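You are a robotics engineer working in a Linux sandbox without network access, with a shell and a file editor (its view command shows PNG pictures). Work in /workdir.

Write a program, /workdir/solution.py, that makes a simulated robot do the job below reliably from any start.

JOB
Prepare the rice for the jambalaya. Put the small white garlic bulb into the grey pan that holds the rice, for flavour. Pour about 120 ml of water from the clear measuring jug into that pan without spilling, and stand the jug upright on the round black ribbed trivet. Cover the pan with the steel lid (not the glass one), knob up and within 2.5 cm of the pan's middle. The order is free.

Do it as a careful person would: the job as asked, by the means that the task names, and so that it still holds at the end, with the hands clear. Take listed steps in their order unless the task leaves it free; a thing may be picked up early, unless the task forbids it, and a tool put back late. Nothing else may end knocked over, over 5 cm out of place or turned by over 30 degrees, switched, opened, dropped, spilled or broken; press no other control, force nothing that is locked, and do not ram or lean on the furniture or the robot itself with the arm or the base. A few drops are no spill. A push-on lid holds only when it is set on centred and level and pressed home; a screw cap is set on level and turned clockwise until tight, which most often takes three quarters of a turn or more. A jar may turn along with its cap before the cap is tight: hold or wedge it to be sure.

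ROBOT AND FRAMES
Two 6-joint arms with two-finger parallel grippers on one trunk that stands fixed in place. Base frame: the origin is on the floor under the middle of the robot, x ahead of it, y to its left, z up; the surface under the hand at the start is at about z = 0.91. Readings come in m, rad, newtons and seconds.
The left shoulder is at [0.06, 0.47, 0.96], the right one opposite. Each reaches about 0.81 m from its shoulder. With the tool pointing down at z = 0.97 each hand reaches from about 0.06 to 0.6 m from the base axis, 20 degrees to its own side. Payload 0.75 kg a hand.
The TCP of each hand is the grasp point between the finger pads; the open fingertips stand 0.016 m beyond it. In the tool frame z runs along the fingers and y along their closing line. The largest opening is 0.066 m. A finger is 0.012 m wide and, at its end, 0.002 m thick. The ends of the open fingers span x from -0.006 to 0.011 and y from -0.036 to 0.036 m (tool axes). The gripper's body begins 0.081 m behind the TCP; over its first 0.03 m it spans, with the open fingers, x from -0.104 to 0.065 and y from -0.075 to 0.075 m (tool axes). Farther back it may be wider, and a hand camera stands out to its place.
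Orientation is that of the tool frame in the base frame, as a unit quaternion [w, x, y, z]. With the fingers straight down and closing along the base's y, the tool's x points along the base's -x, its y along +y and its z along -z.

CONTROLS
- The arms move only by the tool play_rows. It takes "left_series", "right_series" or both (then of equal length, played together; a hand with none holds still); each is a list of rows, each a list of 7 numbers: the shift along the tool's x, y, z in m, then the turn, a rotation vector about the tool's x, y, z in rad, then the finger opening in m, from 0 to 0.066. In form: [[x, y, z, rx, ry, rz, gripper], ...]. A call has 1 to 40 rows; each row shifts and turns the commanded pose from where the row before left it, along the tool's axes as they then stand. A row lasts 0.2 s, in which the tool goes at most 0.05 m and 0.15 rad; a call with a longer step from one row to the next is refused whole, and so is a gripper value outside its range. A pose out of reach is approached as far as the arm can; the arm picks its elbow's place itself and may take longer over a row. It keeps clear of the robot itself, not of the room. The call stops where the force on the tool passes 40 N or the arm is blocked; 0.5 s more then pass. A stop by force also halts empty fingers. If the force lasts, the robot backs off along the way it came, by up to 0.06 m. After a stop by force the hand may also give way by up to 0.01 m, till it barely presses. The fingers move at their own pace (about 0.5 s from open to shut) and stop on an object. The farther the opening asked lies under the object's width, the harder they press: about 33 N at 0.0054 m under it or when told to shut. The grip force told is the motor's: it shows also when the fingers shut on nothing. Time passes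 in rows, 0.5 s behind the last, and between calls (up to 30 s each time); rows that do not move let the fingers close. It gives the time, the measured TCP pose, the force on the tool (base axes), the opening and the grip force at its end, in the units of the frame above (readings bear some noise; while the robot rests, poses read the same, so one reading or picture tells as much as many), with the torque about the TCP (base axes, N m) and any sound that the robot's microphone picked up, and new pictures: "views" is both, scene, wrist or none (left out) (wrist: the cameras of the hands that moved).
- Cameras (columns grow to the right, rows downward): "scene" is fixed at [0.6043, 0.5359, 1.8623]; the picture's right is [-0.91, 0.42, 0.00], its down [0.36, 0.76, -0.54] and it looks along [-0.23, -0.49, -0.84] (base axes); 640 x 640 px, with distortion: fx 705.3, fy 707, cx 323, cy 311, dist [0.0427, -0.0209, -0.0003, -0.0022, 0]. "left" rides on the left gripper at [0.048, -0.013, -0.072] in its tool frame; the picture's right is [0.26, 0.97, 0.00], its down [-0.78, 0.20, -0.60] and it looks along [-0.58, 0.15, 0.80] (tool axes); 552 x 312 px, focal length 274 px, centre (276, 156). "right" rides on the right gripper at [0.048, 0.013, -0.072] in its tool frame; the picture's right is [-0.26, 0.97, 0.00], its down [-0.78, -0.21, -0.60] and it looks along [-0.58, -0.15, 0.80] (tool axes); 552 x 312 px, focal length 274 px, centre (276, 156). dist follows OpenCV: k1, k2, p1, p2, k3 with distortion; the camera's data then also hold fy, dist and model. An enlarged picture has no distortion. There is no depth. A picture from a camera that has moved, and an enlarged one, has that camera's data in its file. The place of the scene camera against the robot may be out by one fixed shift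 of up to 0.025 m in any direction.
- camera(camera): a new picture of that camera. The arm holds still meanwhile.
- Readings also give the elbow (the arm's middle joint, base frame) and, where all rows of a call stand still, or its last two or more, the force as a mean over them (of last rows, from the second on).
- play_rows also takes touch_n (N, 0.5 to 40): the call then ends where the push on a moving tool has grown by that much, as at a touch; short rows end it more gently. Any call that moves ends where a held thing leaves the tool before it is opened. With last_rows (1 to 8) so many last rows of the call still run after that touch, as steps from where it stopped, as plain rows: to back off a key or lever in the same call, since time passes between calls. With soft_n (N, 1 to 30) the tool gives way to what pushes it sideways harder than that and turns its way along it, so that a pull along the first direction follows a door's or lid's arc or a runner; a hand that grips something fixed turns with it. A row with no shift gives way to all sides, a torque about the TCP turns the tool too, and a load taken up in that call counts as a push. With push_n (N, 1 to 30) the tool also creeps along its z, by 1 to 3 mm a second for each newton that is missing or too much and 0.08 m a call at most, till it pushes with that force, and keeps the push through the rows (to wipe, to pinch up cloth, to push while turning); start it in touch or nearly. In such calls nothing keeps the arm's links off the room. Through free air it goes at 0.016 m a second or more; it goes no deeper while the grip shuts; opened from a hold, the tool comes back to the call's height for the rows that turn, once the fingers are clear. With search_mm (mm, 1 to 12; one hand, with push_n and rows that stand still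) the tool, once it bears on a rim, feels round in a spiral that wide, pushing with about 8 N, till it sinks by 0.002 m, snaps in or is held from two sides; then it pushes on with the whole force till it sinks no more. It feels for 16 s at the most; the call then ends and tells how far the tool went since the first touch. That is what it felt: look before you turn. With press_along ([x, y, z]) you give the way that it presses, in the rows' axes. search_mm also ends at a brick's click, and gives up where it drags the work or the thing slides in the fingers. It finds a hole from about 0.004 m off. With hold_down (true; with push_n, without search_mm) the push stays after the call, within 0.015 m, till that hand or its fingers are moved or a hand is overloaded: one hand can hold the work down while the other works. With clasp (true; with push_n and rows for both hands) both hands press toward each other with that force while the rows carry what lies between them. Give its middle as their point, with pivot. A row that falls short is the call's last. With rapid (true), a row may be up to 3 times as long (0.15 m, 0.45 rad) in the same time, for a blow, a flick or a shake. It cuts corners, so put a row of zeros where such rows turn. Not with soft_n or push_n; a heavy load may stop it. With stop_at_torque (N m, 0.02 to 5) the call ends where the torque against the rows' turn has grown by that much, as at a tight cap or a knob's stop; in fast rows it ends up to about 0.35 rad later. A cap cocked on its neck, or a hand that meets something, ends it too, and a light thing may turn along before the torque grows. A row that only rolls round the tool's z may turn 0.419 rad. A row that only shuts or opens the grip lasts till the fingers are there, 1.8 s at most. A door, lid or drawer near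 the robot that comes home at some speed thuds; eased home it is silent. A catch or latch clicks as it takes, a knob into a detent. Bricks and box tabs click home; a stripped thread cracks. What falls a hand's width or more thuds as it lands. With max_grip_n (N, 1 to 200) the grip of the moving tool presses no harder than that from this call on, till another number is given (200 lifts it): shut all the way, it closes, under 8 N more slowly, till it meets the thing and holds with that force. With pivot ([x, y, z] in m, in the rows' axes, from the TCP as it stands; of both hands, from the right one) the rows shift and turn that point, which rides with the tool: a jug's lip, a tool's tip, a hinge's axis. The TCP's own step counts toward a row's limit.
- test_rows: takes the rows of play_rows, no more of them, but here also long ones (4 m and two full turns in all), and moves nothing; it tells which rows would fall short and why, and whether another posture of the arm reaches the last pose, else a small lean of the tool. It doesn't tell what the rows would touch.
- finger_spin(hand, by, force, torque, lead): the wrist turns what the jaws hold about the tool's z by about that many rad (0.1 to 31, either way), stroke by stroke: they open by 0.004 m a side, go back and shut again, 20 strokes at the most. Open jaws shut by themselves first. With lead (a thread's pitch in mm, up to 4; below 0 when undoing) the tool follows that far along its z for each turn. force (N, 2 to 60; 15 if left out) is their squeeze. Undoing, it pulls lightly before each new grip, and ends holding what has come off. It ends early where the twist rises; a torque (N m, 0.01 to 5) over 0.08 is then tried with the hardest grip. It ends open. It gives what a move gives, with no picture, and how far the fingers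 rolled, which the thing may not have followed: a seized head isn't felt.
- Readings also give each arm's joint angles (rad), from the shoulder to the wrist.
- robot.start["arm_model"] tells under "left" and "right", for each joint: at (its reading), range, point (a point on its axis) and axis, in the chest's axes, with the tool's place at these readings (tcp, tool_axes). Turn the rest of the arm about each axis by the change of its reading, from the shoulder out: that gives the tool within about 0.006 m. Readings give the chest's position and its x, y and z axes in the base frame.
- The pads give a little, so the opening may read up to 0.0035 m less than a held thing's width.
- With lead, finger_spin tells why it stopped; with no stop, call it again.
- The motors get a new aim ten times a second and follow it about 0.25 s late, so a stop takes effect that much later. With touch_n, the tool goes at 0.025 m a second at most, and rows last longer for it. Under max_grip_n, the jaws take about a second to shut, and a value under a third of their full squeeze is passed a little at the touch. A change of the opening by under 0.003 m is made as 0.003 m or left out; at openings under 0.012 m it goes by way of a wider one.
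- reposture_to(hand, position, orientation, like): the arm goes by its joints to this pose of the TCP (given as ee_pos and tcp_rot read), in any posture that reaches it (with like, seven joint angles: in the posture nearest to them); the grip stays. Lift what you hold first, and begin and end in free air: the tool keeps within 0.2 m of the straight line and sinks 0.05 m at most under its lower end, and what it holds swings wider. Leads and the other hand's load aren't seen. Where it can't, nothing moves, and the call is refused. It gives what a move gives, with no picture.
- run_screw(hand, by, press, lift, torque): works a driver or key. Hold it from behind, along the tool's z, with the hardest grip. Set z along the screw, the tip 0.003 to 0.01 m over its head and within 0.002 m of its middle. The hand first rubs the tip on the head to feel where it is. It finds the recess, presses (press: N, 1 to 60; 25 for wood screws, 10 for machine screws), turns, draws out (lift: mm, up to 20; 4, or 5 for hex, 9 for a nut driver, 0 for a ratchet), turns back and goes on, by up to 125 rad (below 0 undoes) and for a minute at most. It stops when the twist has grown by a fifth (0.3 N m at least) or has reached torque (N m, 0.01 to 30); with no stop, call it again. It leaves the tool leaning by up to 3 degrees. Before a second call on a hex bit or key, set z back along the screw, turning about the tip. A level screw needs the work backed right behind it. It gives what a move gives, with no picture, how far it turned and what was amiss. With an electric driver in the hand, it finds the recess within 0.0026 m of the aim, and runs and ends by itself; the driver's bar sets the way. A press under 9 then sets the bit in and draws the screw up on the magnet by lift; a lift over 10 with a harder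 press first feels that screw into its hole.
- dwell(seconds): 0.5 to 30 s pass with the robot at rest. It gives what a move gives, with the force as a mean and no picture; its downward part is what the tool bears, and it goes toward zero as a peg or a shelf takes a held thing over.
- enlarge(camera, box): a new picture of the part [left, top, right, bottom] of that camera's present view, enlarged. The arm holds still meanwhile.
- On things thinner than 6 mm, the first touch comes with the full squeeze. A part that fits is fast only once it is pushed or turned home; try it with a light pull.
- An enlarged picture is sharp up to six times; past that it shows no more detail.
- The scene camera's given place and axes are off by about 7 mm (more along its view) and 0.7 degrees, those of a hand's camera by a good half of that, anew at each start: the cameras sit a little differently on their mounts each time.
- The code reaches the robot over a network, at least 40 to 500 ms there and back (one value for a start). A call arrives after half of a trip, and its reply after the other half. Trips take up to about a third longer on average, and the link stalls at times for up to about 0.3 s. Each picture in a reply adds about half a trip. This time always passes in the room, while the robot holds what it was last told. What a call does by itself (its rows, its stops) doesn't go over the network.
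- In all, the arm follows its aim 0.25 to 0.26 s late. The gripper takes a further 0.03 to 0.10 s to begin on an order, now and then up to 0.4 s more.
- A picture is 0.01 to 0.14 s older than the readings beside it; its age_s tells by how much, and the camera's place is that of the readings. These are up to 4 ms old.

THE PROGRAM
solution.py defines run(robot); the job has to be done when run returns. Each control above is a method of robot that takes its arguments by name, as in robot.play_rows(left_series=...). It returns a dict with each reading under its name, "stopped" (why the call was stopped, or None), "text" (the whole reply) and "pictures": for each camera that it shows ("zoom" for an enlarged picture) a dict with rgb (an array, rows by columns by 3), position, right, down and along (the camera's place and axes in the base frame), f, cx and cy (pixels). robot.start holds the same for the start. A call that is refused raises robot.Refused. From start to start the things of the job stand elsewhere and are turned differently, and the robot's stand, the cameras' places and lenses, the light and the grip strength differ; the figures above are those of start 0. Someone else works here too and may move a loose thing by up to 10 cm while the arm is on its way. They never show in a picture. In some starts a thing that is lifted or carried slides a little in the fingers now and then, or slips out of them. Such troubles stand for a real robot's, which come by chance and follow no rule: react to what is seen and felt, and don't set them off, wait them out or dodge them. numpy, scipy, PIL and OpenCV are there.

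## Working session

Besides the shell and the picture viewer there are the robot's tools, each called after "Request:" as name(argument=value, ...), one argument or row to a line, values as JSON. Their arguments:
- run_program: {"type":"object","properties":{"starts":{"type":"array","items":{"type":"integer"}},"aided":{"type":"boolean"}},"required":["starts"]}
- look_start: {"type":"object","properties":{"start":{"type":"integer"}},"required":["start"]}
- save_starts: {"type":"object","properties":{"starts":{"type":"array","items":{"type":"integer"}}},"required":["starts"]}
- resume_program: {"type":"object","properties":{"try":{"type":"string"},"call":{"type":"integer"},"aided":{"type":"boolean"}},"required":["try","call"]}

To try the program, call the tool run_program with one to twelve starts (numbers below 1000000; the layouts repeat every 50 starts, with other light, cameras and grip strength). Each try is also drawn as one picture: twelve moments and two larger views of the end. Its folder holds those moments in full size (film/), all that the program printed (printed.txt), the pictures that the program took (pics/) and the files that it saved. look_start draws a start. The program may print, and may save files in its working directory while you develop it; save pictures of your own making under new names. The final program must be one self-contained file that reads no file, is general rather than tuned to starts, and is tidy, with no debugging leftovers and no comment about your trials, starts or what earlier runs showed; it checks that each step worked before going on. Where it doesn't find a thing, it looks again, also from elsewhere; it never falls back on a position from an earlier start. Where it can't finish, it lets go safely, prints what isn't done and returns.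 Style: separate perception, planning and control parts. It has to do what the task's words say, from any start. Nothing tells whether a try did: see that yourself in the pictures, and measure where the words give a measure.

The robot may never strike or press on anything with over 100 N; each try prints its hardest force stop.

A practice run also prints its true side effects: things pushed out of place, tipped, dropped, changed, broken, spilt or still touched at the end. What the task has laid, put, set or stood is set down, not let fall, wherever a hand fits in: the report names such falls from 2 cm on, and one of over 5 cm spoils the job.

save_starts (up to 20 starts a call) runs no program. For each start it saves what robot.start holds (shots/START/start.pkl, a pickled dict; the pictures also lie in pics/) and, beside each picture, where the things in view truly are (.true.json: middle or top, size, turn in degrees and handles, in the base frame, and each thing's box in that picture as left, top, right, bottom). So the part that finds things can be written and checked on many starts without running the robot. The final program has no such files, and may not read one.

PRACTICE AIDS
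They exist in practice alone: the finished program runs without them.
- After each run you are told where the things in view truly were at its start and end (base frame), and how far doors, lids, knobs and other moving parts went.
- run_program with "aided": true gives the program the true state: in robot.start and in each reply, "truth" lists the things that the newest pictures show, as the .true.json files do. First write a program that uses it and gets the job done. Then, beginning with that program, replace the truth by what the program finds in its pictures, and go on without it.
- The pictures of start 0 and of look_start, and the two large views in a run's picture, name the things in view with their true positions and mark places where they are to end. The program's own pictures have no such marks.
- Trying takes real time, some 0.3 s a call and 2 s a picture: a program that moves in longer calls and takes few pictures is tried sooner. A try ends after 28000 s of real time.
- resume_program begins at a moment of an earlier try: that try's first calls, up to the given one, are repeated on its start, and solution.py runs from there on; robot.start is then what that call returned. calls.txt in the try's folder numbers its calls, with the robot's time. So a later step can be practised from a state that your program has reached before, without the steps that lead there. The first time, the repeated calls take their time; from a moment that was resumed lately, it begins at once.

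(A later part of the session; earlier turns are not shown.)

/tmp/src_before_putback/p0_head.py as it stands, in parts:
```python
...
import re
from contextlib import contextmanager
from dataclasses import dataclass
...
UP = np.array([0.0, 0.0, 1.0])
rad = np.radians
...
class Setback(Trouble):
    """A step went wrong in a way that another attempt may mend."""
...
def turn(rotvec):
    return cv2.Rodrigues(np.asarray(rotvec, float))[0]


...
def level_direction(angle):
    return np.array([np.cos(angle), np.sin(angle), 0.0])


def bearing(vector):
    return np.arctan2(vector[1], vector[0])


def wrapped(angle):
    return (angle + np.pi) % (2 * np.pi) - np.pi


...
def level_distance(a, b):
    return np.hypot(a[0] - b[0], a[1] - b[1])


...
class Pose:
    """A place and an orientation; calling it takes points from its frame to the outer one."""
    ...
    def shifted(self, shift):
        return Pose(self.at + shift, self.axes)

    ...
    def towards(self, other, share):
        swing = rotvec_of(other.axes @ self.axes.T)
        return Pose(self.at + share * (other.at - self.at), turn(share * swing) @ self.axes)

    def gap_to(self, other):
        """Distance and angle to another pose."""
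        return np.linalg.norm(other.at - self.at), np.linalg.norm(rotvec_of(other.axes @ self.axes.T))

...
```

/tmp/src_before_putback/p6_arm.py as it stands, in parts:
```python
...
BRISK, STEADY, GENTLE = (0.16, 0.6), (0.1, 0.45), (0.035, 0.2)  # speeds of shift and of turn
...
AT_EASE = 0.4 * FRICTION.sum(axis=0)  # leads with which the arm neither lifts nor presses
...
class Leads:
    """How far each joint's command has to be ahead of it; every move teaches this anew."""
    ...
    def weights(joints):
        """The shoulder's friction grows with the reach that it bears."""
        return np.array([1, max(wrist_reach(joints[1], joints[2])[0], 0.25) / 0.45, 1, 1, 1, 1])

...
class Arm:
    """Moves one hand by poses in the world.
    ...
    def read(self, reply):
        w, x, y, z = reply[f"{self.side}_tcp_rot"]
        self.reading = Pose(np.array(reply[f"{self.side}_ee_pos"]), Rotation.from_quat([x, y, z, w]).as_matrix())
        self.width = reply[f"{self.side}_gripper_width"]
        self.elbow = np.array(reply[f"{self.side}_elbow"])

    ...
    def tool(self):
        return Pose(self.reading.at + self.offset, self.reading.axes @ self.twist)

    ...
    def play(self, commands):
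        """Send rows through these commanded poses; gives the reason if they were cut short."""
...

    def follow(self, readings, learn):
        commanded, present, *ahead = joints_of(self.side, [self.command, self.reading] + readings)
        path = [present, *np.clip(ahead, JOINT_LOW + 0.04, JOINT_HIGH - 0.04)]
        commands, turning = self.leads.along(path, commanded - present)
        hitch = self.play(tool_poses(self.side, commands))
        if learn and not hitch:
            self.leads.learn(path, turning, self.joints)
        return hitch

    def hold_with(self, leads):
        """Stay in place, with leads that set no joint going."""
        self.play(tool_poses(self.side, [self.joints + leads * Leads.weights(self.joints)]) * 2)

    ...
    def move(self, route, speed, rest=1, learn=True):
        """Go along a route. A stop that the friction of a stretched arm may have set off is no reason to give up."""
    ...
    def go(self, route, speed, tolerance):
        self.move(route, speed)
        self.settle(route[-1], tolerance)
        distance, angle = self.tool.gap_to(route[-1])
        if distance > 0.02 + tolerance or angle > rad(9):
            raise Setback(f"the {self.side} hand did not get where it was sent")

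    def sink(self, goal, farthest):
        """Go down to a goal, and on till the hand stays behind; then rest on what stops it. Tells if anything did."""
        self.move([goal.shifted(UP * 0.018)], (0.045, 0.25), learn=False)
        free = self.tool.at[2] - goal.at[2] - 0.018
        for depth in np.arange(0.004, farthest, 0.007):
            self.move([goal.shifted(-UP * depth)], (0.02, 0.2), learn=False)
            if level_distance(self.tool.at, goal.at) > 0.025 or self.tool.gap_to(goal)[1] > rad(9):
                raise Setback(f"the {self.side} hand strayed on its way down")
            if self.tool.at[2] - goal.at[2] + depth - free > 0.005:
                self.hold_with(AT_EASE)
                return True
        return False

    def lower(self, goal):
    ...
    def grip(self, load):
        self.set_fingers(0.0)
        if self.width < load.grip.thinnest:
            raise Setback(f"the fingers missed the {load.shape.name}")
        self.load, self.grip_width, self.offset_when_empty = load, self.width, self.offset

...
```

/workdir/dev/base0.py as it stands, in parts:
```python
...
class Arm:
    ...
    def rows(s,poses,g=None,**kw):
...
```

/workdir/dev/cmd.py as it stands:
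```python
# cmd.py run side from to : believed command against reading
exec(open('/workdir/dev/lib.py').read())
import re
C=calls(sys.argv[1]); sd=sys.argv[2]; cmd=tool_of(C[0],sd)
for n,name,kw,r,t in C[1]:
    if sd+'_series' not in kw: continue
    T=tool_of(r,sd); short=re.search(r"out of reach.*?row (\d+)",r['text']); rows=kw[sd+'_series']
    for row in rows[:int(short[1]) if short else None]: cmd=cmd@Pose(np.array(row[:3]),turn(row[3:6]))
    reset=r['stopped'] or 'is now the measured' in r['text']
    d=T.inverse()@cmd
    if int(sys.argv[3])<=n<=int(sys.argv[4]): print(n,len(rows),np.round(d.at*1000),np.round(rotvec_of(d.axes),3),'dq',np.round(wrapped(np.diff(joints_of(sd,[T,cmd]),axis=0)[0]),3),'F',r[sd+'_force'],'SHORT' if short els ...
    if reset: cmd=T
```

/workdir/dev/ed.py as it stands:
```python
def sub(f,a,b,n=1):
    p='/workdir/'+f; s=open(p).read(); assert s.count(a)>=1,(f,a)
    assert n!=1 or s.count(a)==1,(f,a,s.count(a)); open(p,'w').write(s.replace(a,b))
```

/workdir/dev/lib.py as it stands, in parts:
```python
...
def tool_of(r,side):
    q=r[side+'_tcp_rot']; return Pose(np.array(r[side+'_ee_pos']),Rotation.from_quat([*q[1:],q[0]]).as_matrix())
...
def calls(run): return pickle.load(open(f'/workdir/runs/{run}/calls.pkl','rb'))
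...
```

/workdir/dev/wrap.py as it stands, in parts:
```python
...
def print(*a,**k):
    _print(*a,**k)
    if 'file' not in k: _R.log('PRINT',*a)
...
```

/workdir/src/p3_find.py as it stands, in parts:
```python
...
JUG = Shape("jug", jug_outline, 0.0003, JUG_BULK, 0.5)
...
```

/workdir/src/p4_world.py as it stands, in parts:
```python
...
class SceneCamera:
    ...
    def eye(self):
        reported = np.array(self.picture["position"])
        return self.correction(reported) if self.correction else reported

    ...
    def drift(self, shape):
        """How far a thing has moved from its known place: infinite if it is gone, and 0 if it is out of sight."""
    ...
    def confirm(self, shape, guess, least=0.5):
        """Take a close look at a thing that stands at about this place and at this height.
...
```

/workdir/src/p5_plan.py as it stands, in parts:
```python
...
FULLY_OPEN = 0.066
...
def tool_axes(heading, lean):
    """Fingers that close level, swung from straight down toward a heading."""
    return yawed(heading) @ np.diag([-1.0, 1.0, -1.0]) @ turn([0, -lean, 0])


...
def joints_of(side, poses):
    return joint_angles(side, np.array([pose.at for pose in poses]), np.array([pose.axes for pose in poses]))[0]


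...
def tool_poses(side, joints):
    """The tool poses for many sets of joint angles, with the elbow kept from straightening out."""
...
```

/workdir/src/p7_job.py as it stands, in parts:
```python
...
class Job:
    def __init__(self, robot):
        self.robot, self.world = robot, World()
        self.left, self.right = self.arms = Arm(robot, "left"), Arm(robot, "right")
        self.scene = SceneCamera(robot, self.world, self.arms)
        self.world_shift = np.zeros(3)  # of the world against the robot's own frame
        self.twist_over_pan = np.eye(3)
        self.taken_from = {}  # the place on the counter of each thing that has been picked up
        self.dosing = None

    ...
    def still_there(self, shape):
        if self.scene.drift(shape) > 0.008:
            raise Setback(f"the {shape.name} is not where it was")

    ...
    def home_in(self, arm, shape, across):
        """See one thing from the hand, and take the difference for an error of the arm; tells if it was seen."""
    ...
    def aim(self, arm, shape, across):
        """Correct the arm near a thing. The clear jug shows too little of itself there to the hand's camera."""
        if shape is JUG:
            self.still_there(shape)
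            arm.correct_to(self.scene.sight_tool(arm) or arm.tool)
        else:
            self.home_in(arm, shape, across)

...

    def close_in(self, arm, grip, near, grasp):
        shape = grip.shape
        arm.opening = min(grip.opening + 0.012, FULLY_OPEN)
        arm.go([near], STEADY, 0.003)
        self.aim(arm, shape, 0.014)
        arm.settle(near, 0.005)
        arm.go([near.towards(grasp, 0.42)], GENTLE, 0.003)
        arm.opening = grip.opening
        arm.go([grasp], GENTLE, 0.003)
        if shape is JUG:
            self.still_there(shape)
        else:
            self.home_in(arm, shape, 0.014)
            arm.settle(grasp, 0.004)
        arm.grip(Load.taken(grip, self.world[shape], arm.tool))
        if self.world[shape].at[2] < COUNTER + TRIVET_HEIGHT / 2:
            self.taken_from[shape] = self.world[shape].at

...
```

```bash
cd /workdir && grep -n "out of reach" runs/029_start151/log.txt | head -5; grep -h "is now the measured" runs/02*/log.txt | sed 's/[0-9.]\+/N/g' | cut -c1-420| sort | uniq -c | sort -rn | head -8; python3 dev/cmd.py 029_start151 left 68 80
```

```text
68:[72 135s] play_rows ["left hand out of reach, approached as far as the arm can: row 1 (row 1: the arm can't take that pose from this posture; short by 0.0 m and 0.052 rad)"]
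     35 [N Ns] play_rows ['stopped in row N (left hand): the force on the tool passed its limit at N N (the readings are from after the stop); the commanded pose is now the measured one']
      6 [N Ns] play_rows ['stopped in row N (left hand): the held thing left the tool; the commanded pose is now the measured one']
      2 [N Ns] PRINT Trying again, because the left arm did not get through: stopped in row N (left hand): the force on the tool passed its limit at N N (the readings are from after the stop); the commanded pose is now the measured oneN
      1 [N Ns] settle raised Setback('the left arm did not get through: stopped in row N (left hand): the force on the tool passed its limit at N N (the readings are from after the stop); the commanded pose is now the measured one')
      1 [N Ns] play_rows ['heard: thud', 'stopped in row N (left hand): the held thing left the tool; the commanded pose is now the measured one']
      1 [N Ns] lower raised Setback('the left arm did not get through: stopped in row N (left hand): the force on the tool passed its limit at N N (the readings are from after the stop); the commanded pose is now the measured one')
68 13 [-3.  2.  9.] [-0.012 -0.011 -0.012] dq [ 0.002  0.018 -0.003  0.007  0.     0.006] F [-16.6, 14.4, 3.6]  
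69 12 [-3.  3.  9.] [-0.013 -0.008 -0.013] dq [ 0.003  0.013  0.007  0.01  -0.007  0.007] F [-16.5, 17.3, 3.5]  
70 8 [-8.  5. 17.] [-0.025 -0.028 -0.02 ] dq [0.005 0.027 0.006 0.013 0.003 0.012] F [4.5, -0.2, 15.7]  
72 1 [-8.  4. 17.] [-0.025 -0.027 -0.028] dq [0.003 0.029 0.005 0.014 0.002 0.017] F [-7.6, 7.0, -3.4] SHORT 
73 2 [-8.  4. 17.] [-0.025 -0.027 -0.028] dq [0.003 0.029 0.006 0.014 0.002 0.017] F [-6.2, 5.1, -3.3]  
74 19 [ 21.  -6. -15.] [-0.006  0.001 -0.024] dq [-0.009  0.037 -0.142 -0.016  0.103  0.061] F [9.3, -11.0, -0.5]  
75 40 [-15.   2. -14.] [ 0.023  0.039 -0.007] dq [-0.016  0.11  -0.234  0.029  0.16  -0.016] F [-6.2, 9.0, -11.1]  
76 10 [-14.   1.  -9.] [ 0.027  0.053 -0.005] dq [-0.018  0.129 -0.242  0.031  0.163 -0.015] F [-10.1, 15.7, -11.6]  
79 21 [-12. -11. -29.] [-0.04   0.055 -0.003] dq [ 0.109  0.057 -0.161 -0.069  0.117  0.097] F [-8.0, -5.7, -11.8]  
```

```bash
cd /workdir && cat > dev/cmd2.py <<'EOF'
exec(open('/workdir/dev/lib.py').read())
import re,glob
def sim(C,sd,mode):
    cmd=tool_of(C[0],sd); out=[]; after=False
    for n,name,kw,r,t in C[1]:
        if sd+'_series' not in kw: continue
        T=tool_of(r,sd); short=re.search(r"out of reach.*?row (\d+).*?short by ([\d.]+) m and ([\d.]+) rad",r['text']); rows=kw[sd+'_series']
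        for row in rows[:int(short[1]) if short else None]: cmd=cmd@Pose(np.array(row[:3]),turn(row[3:6]))
        reset=r['stopped'] or 'is now the measured' in r['text']
        if reset: cmd=T; after=False
        elif short:
            after=True; X,Y=float(short[2]),float(short[3]); d,a=cmd.gap_to(T)
            if mode==0: print('   short',n,X,Y,'gap',round(d,3),round(a,3),re.search(r'row \d+: (.{25})',r['text'])[1])
            if mode==1: cmd=T
            if mode==2: cmd=Pose(cmd.towards(T,min(X/d,1)).at,cmd.towards(T,min(Y/a,1)).axes)
        elif after and len(rows)>8:
            out.append(cmd.gap_to(T))
    return np.array(out)
for f in sorted(glob.glob('runs/0*/log.txt')):
    if 'out of reach, app' not in open(f).read(): continue
    run=f.split('/')[1]
    try: C=calls(run)
    except Exception as e: continue
    for sd in('left','right'):
        res=[sim(C,sd,m) for m in range(3)]
        if len(res[0]): print(run,sd,len(res[0]),[np.round(np.median(x,axis=0),3).tolist() for x in res])
EOF
python3 dev/cmd2.py 2>&1 | tail -60
```

```text
   short 31 0.003 0.017 gap 0.005 0.005 the arm is stretched; sho
   short 32 0.003 0.017 gap 0.01 0.02 the arm is stretched; sho
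   short 33 0.004 0.017 gap 0.012 0.034 the arm is stretched; sho
   short 34 0.004 0.017 gap 0.016 0.044 the arm is stretched; sho
   short 71 0.018 0.035 gap 0.014 0.168 joint 4 at its end (1 is 
   short 73 0.01 0.017 gap 0.006 0.169 the arm can't take that p
   short 74 0.01 0.017 gap 0.012 0.162 the arm can't take that p
   short 101 0.009 0.035 gap 0.039 0.167 joint 6 at its end (1 is 
016_start27 right 6 [[0.056, 0.163], [0.018, 0.038], [0.037, 0.099]]
   short 2 0.021 0.0 gap 0.027 0.002 joint 5 at its end (1 is 
   short 3 0.038 0.0 gap 0.033 0.007 joint 5 at its end (1 is 
   short 6 0.041 0.0 gap 0.071 0.008 joint 5 at its end (1 is 
   short 9 0.041 0.017 gap 0.111 0.017 joint 5 at its end (1 is 
   short 12 0.042 0.0 gap 0.153 0.018 joint 5 at its end (1 is 
   short 75 0.006 0.035 gap 0.152 0.053 joint 5 at its end (1 is 
   short 76 0.011 0.07 gap 0.158 0.077 joint 5 at its end (1 is 
   short 77 0.009 0.052 gap 0.159 0.119 joint 5 at its end (1 is 
   short 79 0.026 0.07 gap 0.144 0.167 joint 5 at its end (1 is 
   short 82 0.006 0.035 gap 0.149 0.137 joint 5 at its end (1 is 
018_start26 right 5 [[0.152, 0.028], [0.006, 0.014], [0.006, 0.013]]
   short 1 0.008 0.0 gap 0.017 0.011 joint 5 at its end (1 is 
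   short 3 0.041 0.0 gap 0.037 0.015 joint 5 at its end (1 is 
   short 7 0.003 0.017 gap 0.044 0.028 joint 5 at its end (1 is 
   short 10 0.019 0.017 gap 0.056 0.045 joint 5 at its end (1 is 
   short 13 0.02 0.017 gap 0.074 0.053 joint 5 at its end (1 is 
   short 16 0.026 0.035 gap 0.085 0.071 joint 5 at its end (1 is 
   short 20 0.009 0.052 gap 0.088 0.062 joint 5 at its end (1 is 
   short 25 0.031 0.035 gap 0.077 0.069 joint 5 at its end (1 is 
   short 30 0.012 0.035 gap 0.085 0.097 joint 5 at its end (1 is 
   short 31 0.004 0.0 gap 0.09 0.099 joint 5 at its end (1 is 
   short 35 0.035 0.052 gap 0.063 0.159 joint 5 at its end (1 is 
   short 40 0.046 0.07 gap 0.111 0.098 joint 5 at its end (1 is 
   short 41 0.011 0.017 gap 0.12 0.111 joint 5 at its end (1 is 
   short 44 0.031 0.035 gap 0.136 0.141 joint 5 at its end (1 is 
   short 43 0.009 0.017 gap 0.015 0.028 the arm is stretched; sho
   short 54 0.011 0.017 gap 0.015 0.011 the arm is stretched; sho
025_start131 left 23 [[0.018, 0.018], [0.014, 0.019], [0.015, 0.016]]
   short 72 0.0 0.052 gap 0.019 0.046 the arm can't take that p
029_start151 left 37 [[0.026, 0.059], [0.033, 0.029], [0.015, 0.029]]
```

```bash
cd /workdir && cat build.sh dev/ed.py dev/lid.py && python3 - <<'EOF'
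import sys; sys.path.insert(0,'dev')
from ed import sub
sub('src/p6_arm.py','''            short = re.search(r"out of reach.*?row (\\d+)", reply["text"])
            reset = reply["stopped"] or "is now the measured" in reply["text"]
            self.command = self.reading if reset else ends[int(short[1]) - 1 if short else -1]
            hitch = reply["stopped"] or ((short or reset) and "out of reach")
''','''            short = "out of reach" in reply["text"] or "is now the measured" in reply["text"]
            hitch = reply["stopped"] or (short and "out of reach")
            self.command = self.reading if hitch else ends[-1]
            if hitch and not reply["stopped"]:
                self.command_as_read(reply)
''')
sub('src/p6_arm.py','''    def follow(self, readings, learn):''','''    def command_as_read(self, reply):
        """After a row that fell short, only a pose that is given outright makes the command known again."""
        with suppress(self.robot.Refused):
            self.read(self.robot.reposture_to(hand=self.side, position=reply[f"{self.side}_ee_pos"],
                                              orientation=reply[f"{self.side}_tcp_rot"],
                                              like=reply[f"{self.side}_joint angles"]))

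    def follow(self, readings, learn):''')
sub('src/p0_head.py','from contextlib import contextmanager','from contextlib import contextmanager, suppress')
EOF
grep -n "re\.\(search\|match\|find\)" src/*.py; python3 - <<'EOF'
import pickle
s=pickle.load(open('/workdir/shots/0/start.pkl','rb'))
print({k:(v if k not in('pictures','text','arm_model','truth') else '...') for k,v in s.items()})
EOF
```

```text
#!/bin/sh
# build.sh            -> final solution.py ; build.sh dev [extra files] -> with logging wrapper
cd /workdir
if [ "$1" = dev ]; then shift; cat src/p*.py dev/wrap.py "$@" > solution.py; else cat src/p*.py > solution.py; fi
python3 -c "import ast;ast.parse(open('/workdir/solution.py').read())"
def sub(f,a,b,n=1):
    p='/workdir/'+f; s=open(p).read(); assert s.count(a)>=1,(f,a)
    assert n!=1 or s.count(a)==1,(f,a,s.count(a)); open(p,'w').write(s.replace(a,b))
def _MAIN(robot):
    job=Job(robot); job.attempt(job.survey); job.attempt(job.cover_pan); print('lid done')
{'stopped': None, 'text': '...', 'time_s': 0.0, 'left_ee_pos': [0.3002, 0.4701, 1.1579], 'left_tcp_rot': [-0.003, -0.001, 1.0, 0.001], 'left_force': [-0.5, 0.9, -0.7], 'left_ft_torque': [-0.01, -0.05, 0.0], 'left_gripper_width': 0.0659, 'left_grip_force': 0.0, 'left_joint angles': [0.002, -0.337, 0.0, 1.587, -0.003, 1.901, 0.002], 'left_elbow': [0.0169, 0.47, 1.2628], 'right_ee_pos': [0.3005, -0.4701, 1.1584], 'right_tcp_rot': [-0.003, 0.002, 1.0, 0.001], 'right_force': [-0.2, 0.2, -0.7], 'right_ft_torque': [0.03, 0.01, 0.01], 'right_gripper_width': 0.0659, 'right_grip_force': 0.1, 'right_joint angles': [-0.003, -0.335, 0.0, 1.583, 0.002, 1.901, 0.002], 'right_elbow': [0.0172, -0.4702, 1.2631], 'chest position': [0.0001, 0.0, 0.9601], 'chest axes': [[1.0, 0.0, 0.0], [0.0, 1.0, 0.0], [0.0, 0.0, 1.0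]], 'pictures': '...', 'arm_model': '...'}
```

```bash
cd /workdir && sed -i '/^import re$/d' src/p0_head.py && cat > dev/short.py <<'EOF'
def _MAIN(robot):
    arm=Arm(robot,'left')
    def tour(tag):
        for p in ([0.35,0.35,1.15],[0.5,0.3,1.13],[0.3,0.55,1.18]):
            arm.go([Pose(np.array(p),tool_axes(0.,rad(20)))],BRISK,0.005)
            print(tag,np.round(wrapped(np.diff(joints_of('left',[arm.reading,arm.command]),axis=0)[0]),3))
    tour('before')
    for cmds in ([Pose(np.array([0.75,0.47,1.2]),tool_axes(0.,rad(20)))],[Pose(np.array([0.25,0.47,1.25]),tool_axes(0.,rad(-40)))]):
        h=arm.play(cmds); print('hitch',h,arm.reading.at,arm.command.at)
        arm.play([arm.command]*3); print('after zero rows',arm.reading.at)
        tour('after')
EOF
./build.sh dev dev/short.py
```

```text
(no output)
```

Request:
run_program(
  starts=[0],
  aided=true,
)

```text
start 0: the program ran to its end; ended at 53 s after 18 calls; force stops 0; side effects: none; picture: runs/030_start0/film.png
truly, at the start (base frame, m): garlic bulb middle [0.419, 0.234, 0.936], turned 19.0 degrees; rice pan middle [0.514, -0.023, 0.962], turned 19.0 degrees; measuring jug middle [0.374, -0.356, 0.982], turned -111.0 degrees; trivet top [0.573, -0.296, 0.928], turned -92.0 degrees; steel lid middle [0.601, 0.253, 0.937], turned -112.0 degrees; rice pan rim top [0.514, -0.023, 1.014], turned 19.0 degrees; lid middle [0.44, -0.58, 1.004], turned 90.0 degrees; lid middle [0.41, -0.65, 1.004], turned 90.0 degrees; oregano jar middle [0.44, -0.58, 0.96], turned 90.0 degrees; paprika jar middle [0.41, -0.65, 0.96], turned 90.0 degrees; salt shaker middle [0.43, -0.72, 0.954], turned 90.0 degrees; pepper mill middle [0.38, -0.8, 1.0], turned 90.0 degrees; trivet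 middle [0.573, -0.296, 0.919], turned -92.0 degrees; onion middle [0.4, 0.84, 0.949], turned 90.0 degrees
truly, at the end (base frame, m): garlic bulb middle [0.419, 0.234, 0.936], turned 19.0 degrees; rice pan middle [0.514, -0.023, 0.962], turned 19.0 degrees; measuring jug middle [0.374, -0.356, 0.982], turned -111.0 degrees; trivet top [0.573, -0.296, 0.928], turned -92.0 degrees; steel lid middle [0.601, 0.253, 0.937], turned -112.0 degrees; rice pan rim top [0.514, -0.023, 1.014], turned 19.0 degrees; lid middle [0.44, -0.58, 1.004], turned 90.0 degrees; lid middle [0.41, -0.65, 1.004], turned 90.0 degrees; oregano jar middle [0.44, -0.58, 0.96], turned 90.0 degrees; paprika jar middle [0.41, -0.65, 0.96], turned 90.0 degrees; salt shaker middle [0.43, -0.72, 0.954], turned 90.0 degrees; pepper mill middle [0.38, -0.8, 1.0], turned 90.0 degrees; onion middle [0.4, 0.84, 0.949], turned 90.0 degrees; trivet middle [0.573, -0.296, 0.919], turned -92.0 degrees
before [-0.005  0.001  0.005  0.006 -0.002 -0.005]
before [-0.006  0.002 -0.011  0.008  0.001 -0.004]
before [ 0.009 -0.015  0.007 -0.006 -0.006  0.001]
hitch out of reach [0.5707 0.5048 1.1714] [0.5626 0.5045 1.1901]
after zero rows [0.5707 0.5048 1.1725]
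after [ 0.004 -0.022 -0.001 -0.006  0.001  0.006]
after [-0.    -0.004 -0.017 -0.004 -0.001  0.003]
after [ 0.001 -0.023  0.001  0.001  0.003  0.002]
hitch out of reach [0.2747 0.5137 1.2109] [0.2748 0.5137 1.2105]
after zero rows [0.2748 0.5137 1.2107]
after [ 0.003 -0.003  0.003 -0.005 -0.002 -0.001]
after [-0.002 -0.002 -0.014  0.001  0.    -0.005]
after [ 0.004 -0.021  0.003  0.    -0.002  0.002]
```

```bash
cd /workdir && python3 - <<'EOF'
import sys; sys.path.insert(0,'dev')
from ed import sub
sub('src/p6_arm.py','''            self.command = self.reading if hitch else ends[-1]
            if hitch and not reply["stopped"]:
                self.command_as_read(reply)
''','''            self.command = self.reading if hitch else ends[-1]
            if hitch and not reply["stopped"]:
                self.renew_command(reply[f"{self.side}_joint angles"])
''')
sub('src/p6_arm.py','''    def command_as_read(self, reply):
        """After a row that fell short, only a pose that is given outright makes the command known again."""
        with suppress(self.robot.Refused):
            self.read(self.robot.reposture_to(hand=self.side, position=reply[f"{self.side}_ee_pos"],
                                              orientation=reply[f"{self.side}_tcp_rot"],
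                                              like=reply[f"{self.side}_joint angles"]))
''','''    def led_by(self, leads):
        """The command that lies ahead of the reading by these leads."""
        return tool_poses(self.side, [self.joints + leads * Leads.weights(self.joints)])[0]

    def renew_command(self, posture):
        """After a row that fell short, only a pose that is given outright makes the command known again."""
        command = self.led_by(self.leads.edges.mean(axis=0))
        quaternion = np.roll(Rotation.from_matrix(command.axes).as_quat(), 1)
        with suppress(self.robot.Refused):
            self.read(self.robot.reposture_to(hand=self.side, position=command.at.tolist(),
                                              orientation=quaternion.tolist(), like=posture))
            self.command = command
''')
sub('src/p6_arm.py','''        self.play(tool_poses(self.side, [self.joints + leads * Leads.weights(self.joints)]) * 2)''','''        self.play([self.led_by(leads)] * 2)''')
sub('src/p6_arm.py','''        free = self.tool.at[2] - goal.at[2] - 0.018
        for depth in np.arange(0.004, farthest, 0.007):
            self.move([goal.shifted(-UP * depth)], (0.02, 0.2), learn=False)
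            if level_distance(self.tool.at, goal.at) > 0.025 or self.tool.gap_to(goal)[1] > rad(9):
                raise Setback(f"the {self.side} hand strayed on its way down")
            if self.tool.at[2] - goal.at[2] + depth - free > 0.005:
                self.hold_with(AT_EASE)
                return True
        return False
''','''        free, borne = self.tool.at[2] - goal.at[2] - 0.018, False
        for depth in np.arange(0.004, farthest, 0.007):
            self.move([goal.shifted(-UP * depth)], (0.02, 0.2), learn=False)
            if level_distance(self.tool.at, goal.at) > 0.025 or self.tool.gap_to(goal)[1] > rad(9):
                raise Setback(f"the {self.side} hand strayed on its way down")
            borne = self.tool.at[2] - goal.at[2] + depth - free > 0.005
            if borne:
                break
        self.hold_with(AT_EASE)
        return borne
''')
sub('src/p7_job.py','''        self.twist_over_pan = np.eye(3)
''','''        self.twist_over_pan = np.eye(3)
        self.miss_at_jug = np.zeros(3)  # by how much the hand is off there, as shoves of the jug have shown
''')
sub('src/p7_job.py','''    def close_in(self, arm, grip, near, grasp):
        shape = grip.shape
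        arm.opening = min(grip.opening + 0.012, FULLY_OPEN)
        arm.go([near], STEADY, 0.003)
        self.aim(arm, shape, 0.014)
''','''    def check_jug_unshoved(self):
        """If the fingers have shoved the jug, the hand is farther that way than it seemed."""
        before = self.world[JUG]
        if self.scene.drift(JUG) > 0.008:
            if self.scene.confirm(JUG, before, 0.4):
                self.miss_at_jug = self.miss_at_jug + 0.005 * level_direction(bearing(self.world[JUG].at - before.at))
            raise Setback(f"the {JUG.name} is not where it was")

    def close_in(self, arm, grip, near, grasp):
        shape = grip.shape
        arm.opening = min(grip.opening + 0.012, FULLY_OPEN)
        arm.go([near], STEADY, 0.003)
        self.aim(arm, shape, 0.014)
        if shape is JUG:
            arm.offset = arm.offset + self.miss_at_jug
''')
sub('src/p7_job.py','''        if shape is JUG:
            self.still_there(shape)
        else:
            self.home_in(arm, shape, 0.014)''','''        if shape is JUG:
            self.check_jug_unshoved()
        else:
            self.home_in(arm, shape, 0.014)''')
EOF
cat dev/lib.py; cat dev/lidseat.py; grep -n "LID_\|PAN_" src/p2_shapes.py | head; for r in 020_start102 021_start123 021_start129 029_start149; do echo == $r; grep -n "grip garlic\|left the tool\|thud" runs/$r/log.txt | head; done
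```

```text
import sys,glob,pickle,json,time
import numpy as np
np.set_printoptions(precision=4,suppress=True,linewidth=200)
for f in sorted(glob.glob('/workdir/src/p*.py')): exec(compile(open(f).read(),f,'exec'))
def shot(s):
    d=pickle.load(open(f'/workdir/shots/{s}/start.pkl','rb')); T={}
    for c in ['scene','left','right']:
        for t in json.load(open(f'/workdir/shots/{s}/pics/000_{c}.true.json'))['things']:
            if 'centre' in t: T.setdefault(t['name'],t)
            elif t['name']=='trivet': T.setdefault('trivet',dict(t,centre=t['top'][:2]+[0.919]))
    return d,T
def tool_of(r,side):
    q=r[side+'_tcp_rot']; return Pose(np.array(r[side+'_ee_pos']),Rotation.from_quat([*q[1:],q[0]]).as_matrix())
def draw(view,curves,scale=1,crop=None,col=(0,0,255),im=None,every=2):
    if im is None: im=cv2.resize(view.rgb[...,::-1].astype(np.uint8),None,fx=scale,fy=scale,interpolation=cv2.INTER_CUBIC)
    for k,p in curves:
        for u,v in ((view.project(p)[::every]+0.5)*scale-0.5).round().astype(int):
            if 0<=u<im.shape[1] and 0<=v<im.shape[0]: im[v,u]=col; im[min(v+1,im.shape[0]-1),u]=col
    return im
def mont(ims,cols,name='a.png',scale=1):
    rows=[]
    for k in range(0,len(ims),cols):
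        r=ims[k:k+cols]; H=max(i.shape[0] for i in r)
        rows.append(np.hstack([np.pad(i,((0,H-i.shape[0]),(0,0),(0,0))) for i in r]))
    W=max(r.shape[1] for r in rows)
    im=np.vstack([np.pad(r,((0,0),(0,W-r.shape[1]),(0,0))) for r in rows])
    if scale!=1: im=cv2.resize(im,None,fx=scale,fy=scale,interpolation=cv2.INTER_AREA)
    cv2.imwrite('/workdir/pics/'+name,im)
def calls(run): return pickle.load(open(f'/workdir/runs/{run}/calls.pkl','rb'))
def truths(r):
    T={}
    for t in r.get('truth',[]):
        if 'centre' in t: T.setdefault(t['name'],t)
    return T
def true_pose(T,name):
    t=T[name]; c=np.array(t['centre'],float); c[2]=t.get('foot_top_z',[0.91])[0]; a=rad(t['yaw'])
    if name=='measuring jug': c=c-0.013*level_direction(a)
    return Pose(c,yawed(a))
def flank(eye,heights,radii,kind):
    slope=np.gradient(radii,heights); rho=np.hypot(eye[0],eye[1])
    half=np.arccos(np.clip((radii+slope*(eye[2]-heights))/rho,-1,1)); out=[]
    for s in (1,-1):
        a=bearing(eye)+s*half; p=np.column_stack([radii*np.cos(a),radii*np.sin(a),heights]); out.append((kind,p[::s]))
    return out
def mount_of(st,side):
    p=st['pictures'][side]; M=tool_of(st,side).inverse()@View.reported_camera(p); v=View(p,M); c=finger_outline(0.066)
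    g=np.mgrid[-12:13:1.5,-12:13:1.5,-8:9:4].reshape(3,-1).T/1000
    f=fit_outline(v,c,Pose(g[match(v,c,2.0,g).argmax()],np.eye(3)),[0.005]*3+[0.007]*3,6)
    return f.pose.inverse()@M
def handview(r,last,side,M):
    T=tool_of(last,side); v=View(r['pictures'][side],T@M)
    for sd in(1,-1): v.hide(T(np.vstack([finger_corners(last[side+'_gripper_width'],sd,z) for z in(0.016,-0.045,-0.07)])))
    return v,T
def fitview(C,f):
    st,cs,_=C; r=[c for c in cs if c[0]==f['n']][0][3]; p=list(r['pictures'].values())[0]
    v=View(p,Pose(*f['cam'])); v.usable=f['usable'].astype(np.float32); return v
def showfit(C,f,scale=1,pose=None):
    v=fitview(C,f)
    if f['who']=='register':
        im=cv2.resize((v.rgb[...,::-1]*(0.6+0.4*v.usable[...,None])).astype(np.uint8),None,fx=scale,fy=scale,interpolation=cv2.INTER_CUBIC)
        cs=[(k,Pose(*P)(q)) for sh,P in f['things'].items() for k,q in globals()[sh].curves(v,Pose(*P))]
        draw(v,cs,scale,im=im,col=(255,0,0),every=4); P=pose or (f['pose'] and Pose(*f['pose']))
        if P: draw(v,[(k,P(q)) for k,q in cs],scale,im=im)
        cv2.putText(im,f"{f['n']} reg {f['merit'] and round(f['merit'],2)}",(4,14),0,0.5,(0,255,0),1); return im
    if f['who']=='fingers':
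        g=Pose(*f['guess']); cs=finger_silhouette(g.inverse()(v.camera.at),f['opening'])
        im=cv2.resize((v.rgb[...,::-1]*(0.6+0.4*v.usable[...,None])).astype(np.uint8),None,fx=scale,fy=scale,interpolation=cv2.INTER_CUBIC)
        draw(v,[(k,g(p)) for k,p in cs],scale,im=im,col=(255,0,0),every=3)
        if f['pose']: draw(v,[(k,Pose(*f['pose'])(p)) for k,p in cs],scale,im=im,every=1)
        cv2.putText(im,f"{f['n']} fingers",(4,14),0,0.5,(0,255,0),1); return im
    S=globals()[f['shape']]; g=Pose(*f['guess'])
    im=cv2.resize((v.rgb[...,::-1]*(0.6+0.4*v.usable[...,None])).astype(np.uint8),None,fx=scale,fy=scale,interpolation=cv2.INTER_CUBIC)
    draw(v,[(k,g(p)) for k,p in S.curves(v,g)],scale,im=im,col=(255,0,0),every=3)
    P=pose or (f['pose'] and Pose(*f['pose']))
    if P: draw(v,[(k,P(p)) for k,p in S.curves(v,P)],scale,im=im,col=(0,0,255),every=2)
    cv2.putText(im,f"{f['n']} {f['who']} {f['merit'] and round(f['merit'],2)}",(4,14),0,0.5,(0,255,0),1); return im
exec(open('/workdir/dev/lib.py').read())
import re,os
for d in sorted(glob.glob('/workdir/runs/0*_start*')):
    run=os.path.basename(d)
    if not any(run.startswith(a) for a in sys.argv[1:]): continue
    L=open(d+'/log.txt').read()
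    n=re.findall(r'\[(\d+) \d+s\] plan the place for the steel lid',L)
    if not n: continue
    st,cs,_=calls(run); o=[]; last=None
    for c in cs:
        if c[0]<=int(n[0])+1: continue
        T=truths(c[3])
        if 'steel lid' in T and 'rice pan' in T:
            l,p=T['steel lid'],T['rice pan']; v=np.round((np.array(l['centre'])-p['centre'])*1000).astype(int)
            s=f"({v[0]},{v[1]},{v[2]-73})t{l['tilt']}"+('o' if c[3].get('left_gripper_width',0)>0.05 else '')
            if s!=last: o.append(s)
            last=s
    print(run,' '.join(o))
9:PAN_HEIGHT, PAN_MOUTH, PAN_FLANGE, PAN_FLOOR = 0.104, 0.0828, 0.0965, 0.007
10:LID_RADIUS, LID_SKIRT, LID_EDGE, LID_DOME = 0.091, 0.006, 0.0088, 0.025
46:    curves = [("dark inside", circle(PAN_MOUTH, PAN_HEIGHT)), ("step", circle(PAN_FLANGE, PAN_HEIGHT, 128))]
77:    ring, fall = circle(1.0, 0.0), (LID_DOME - LID_EDGE) / LID_RADIUS ** 2
78:    radii = np.minimum(ring @ eye + np.sqrt((ring @ eye) ** 2 + max(eye[2] - LID_DOME, 0.002) / fall), LID_RADIUS)
79:    return [("step", ring * radii[:, None] + UP * (LID_DOME - fall * radii[:, None] ** 2))] + knob_outline(eye)
== 020_start102
22:[33 51s] grip garlic rim=False width 0.0493 truth [0.309, 0.243, 0.936]
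23:[34 54s] play_rows ['stopped in row 8 (left hand): the held thing left the tool; the commanded pose is now the measured one']
37:[47 72s] grip garlic rim=False width 0.0552 truth [0.31, 0.239, 0.936]
== 021_start123
22:[29 42s] grip garlic rim=False width 0.0542 truth [0.453, 0.307, 0.936]
23:[30 44s] play_rows ['stopped in row 7 (left hand): the held thing left the tool; the commanded pose is now the measured one']
37:[44 63s] grip garlic rim=False width 0.0546 truth [0.463, 0.301, 0.936]
== 021_start129
22:[31 61s] grip garlic rim=False width 0.0531 truth [0.349, 0.091, 0.936]
32:[48 129s] play_rows ['stopped in row 32 (left hand): the held thing left the tool; the commanded pose is now the measured one']
== 029_start149
23:[32 63s] grip garlic rim=False width 0.0535 truth [0.41, 0.205, 0.936]
41:[48 147s] play_rows ['heard: thud', 'stopped in row 40 (left hand): the held thing left the tool; the commanded pose is now the measured one']
```

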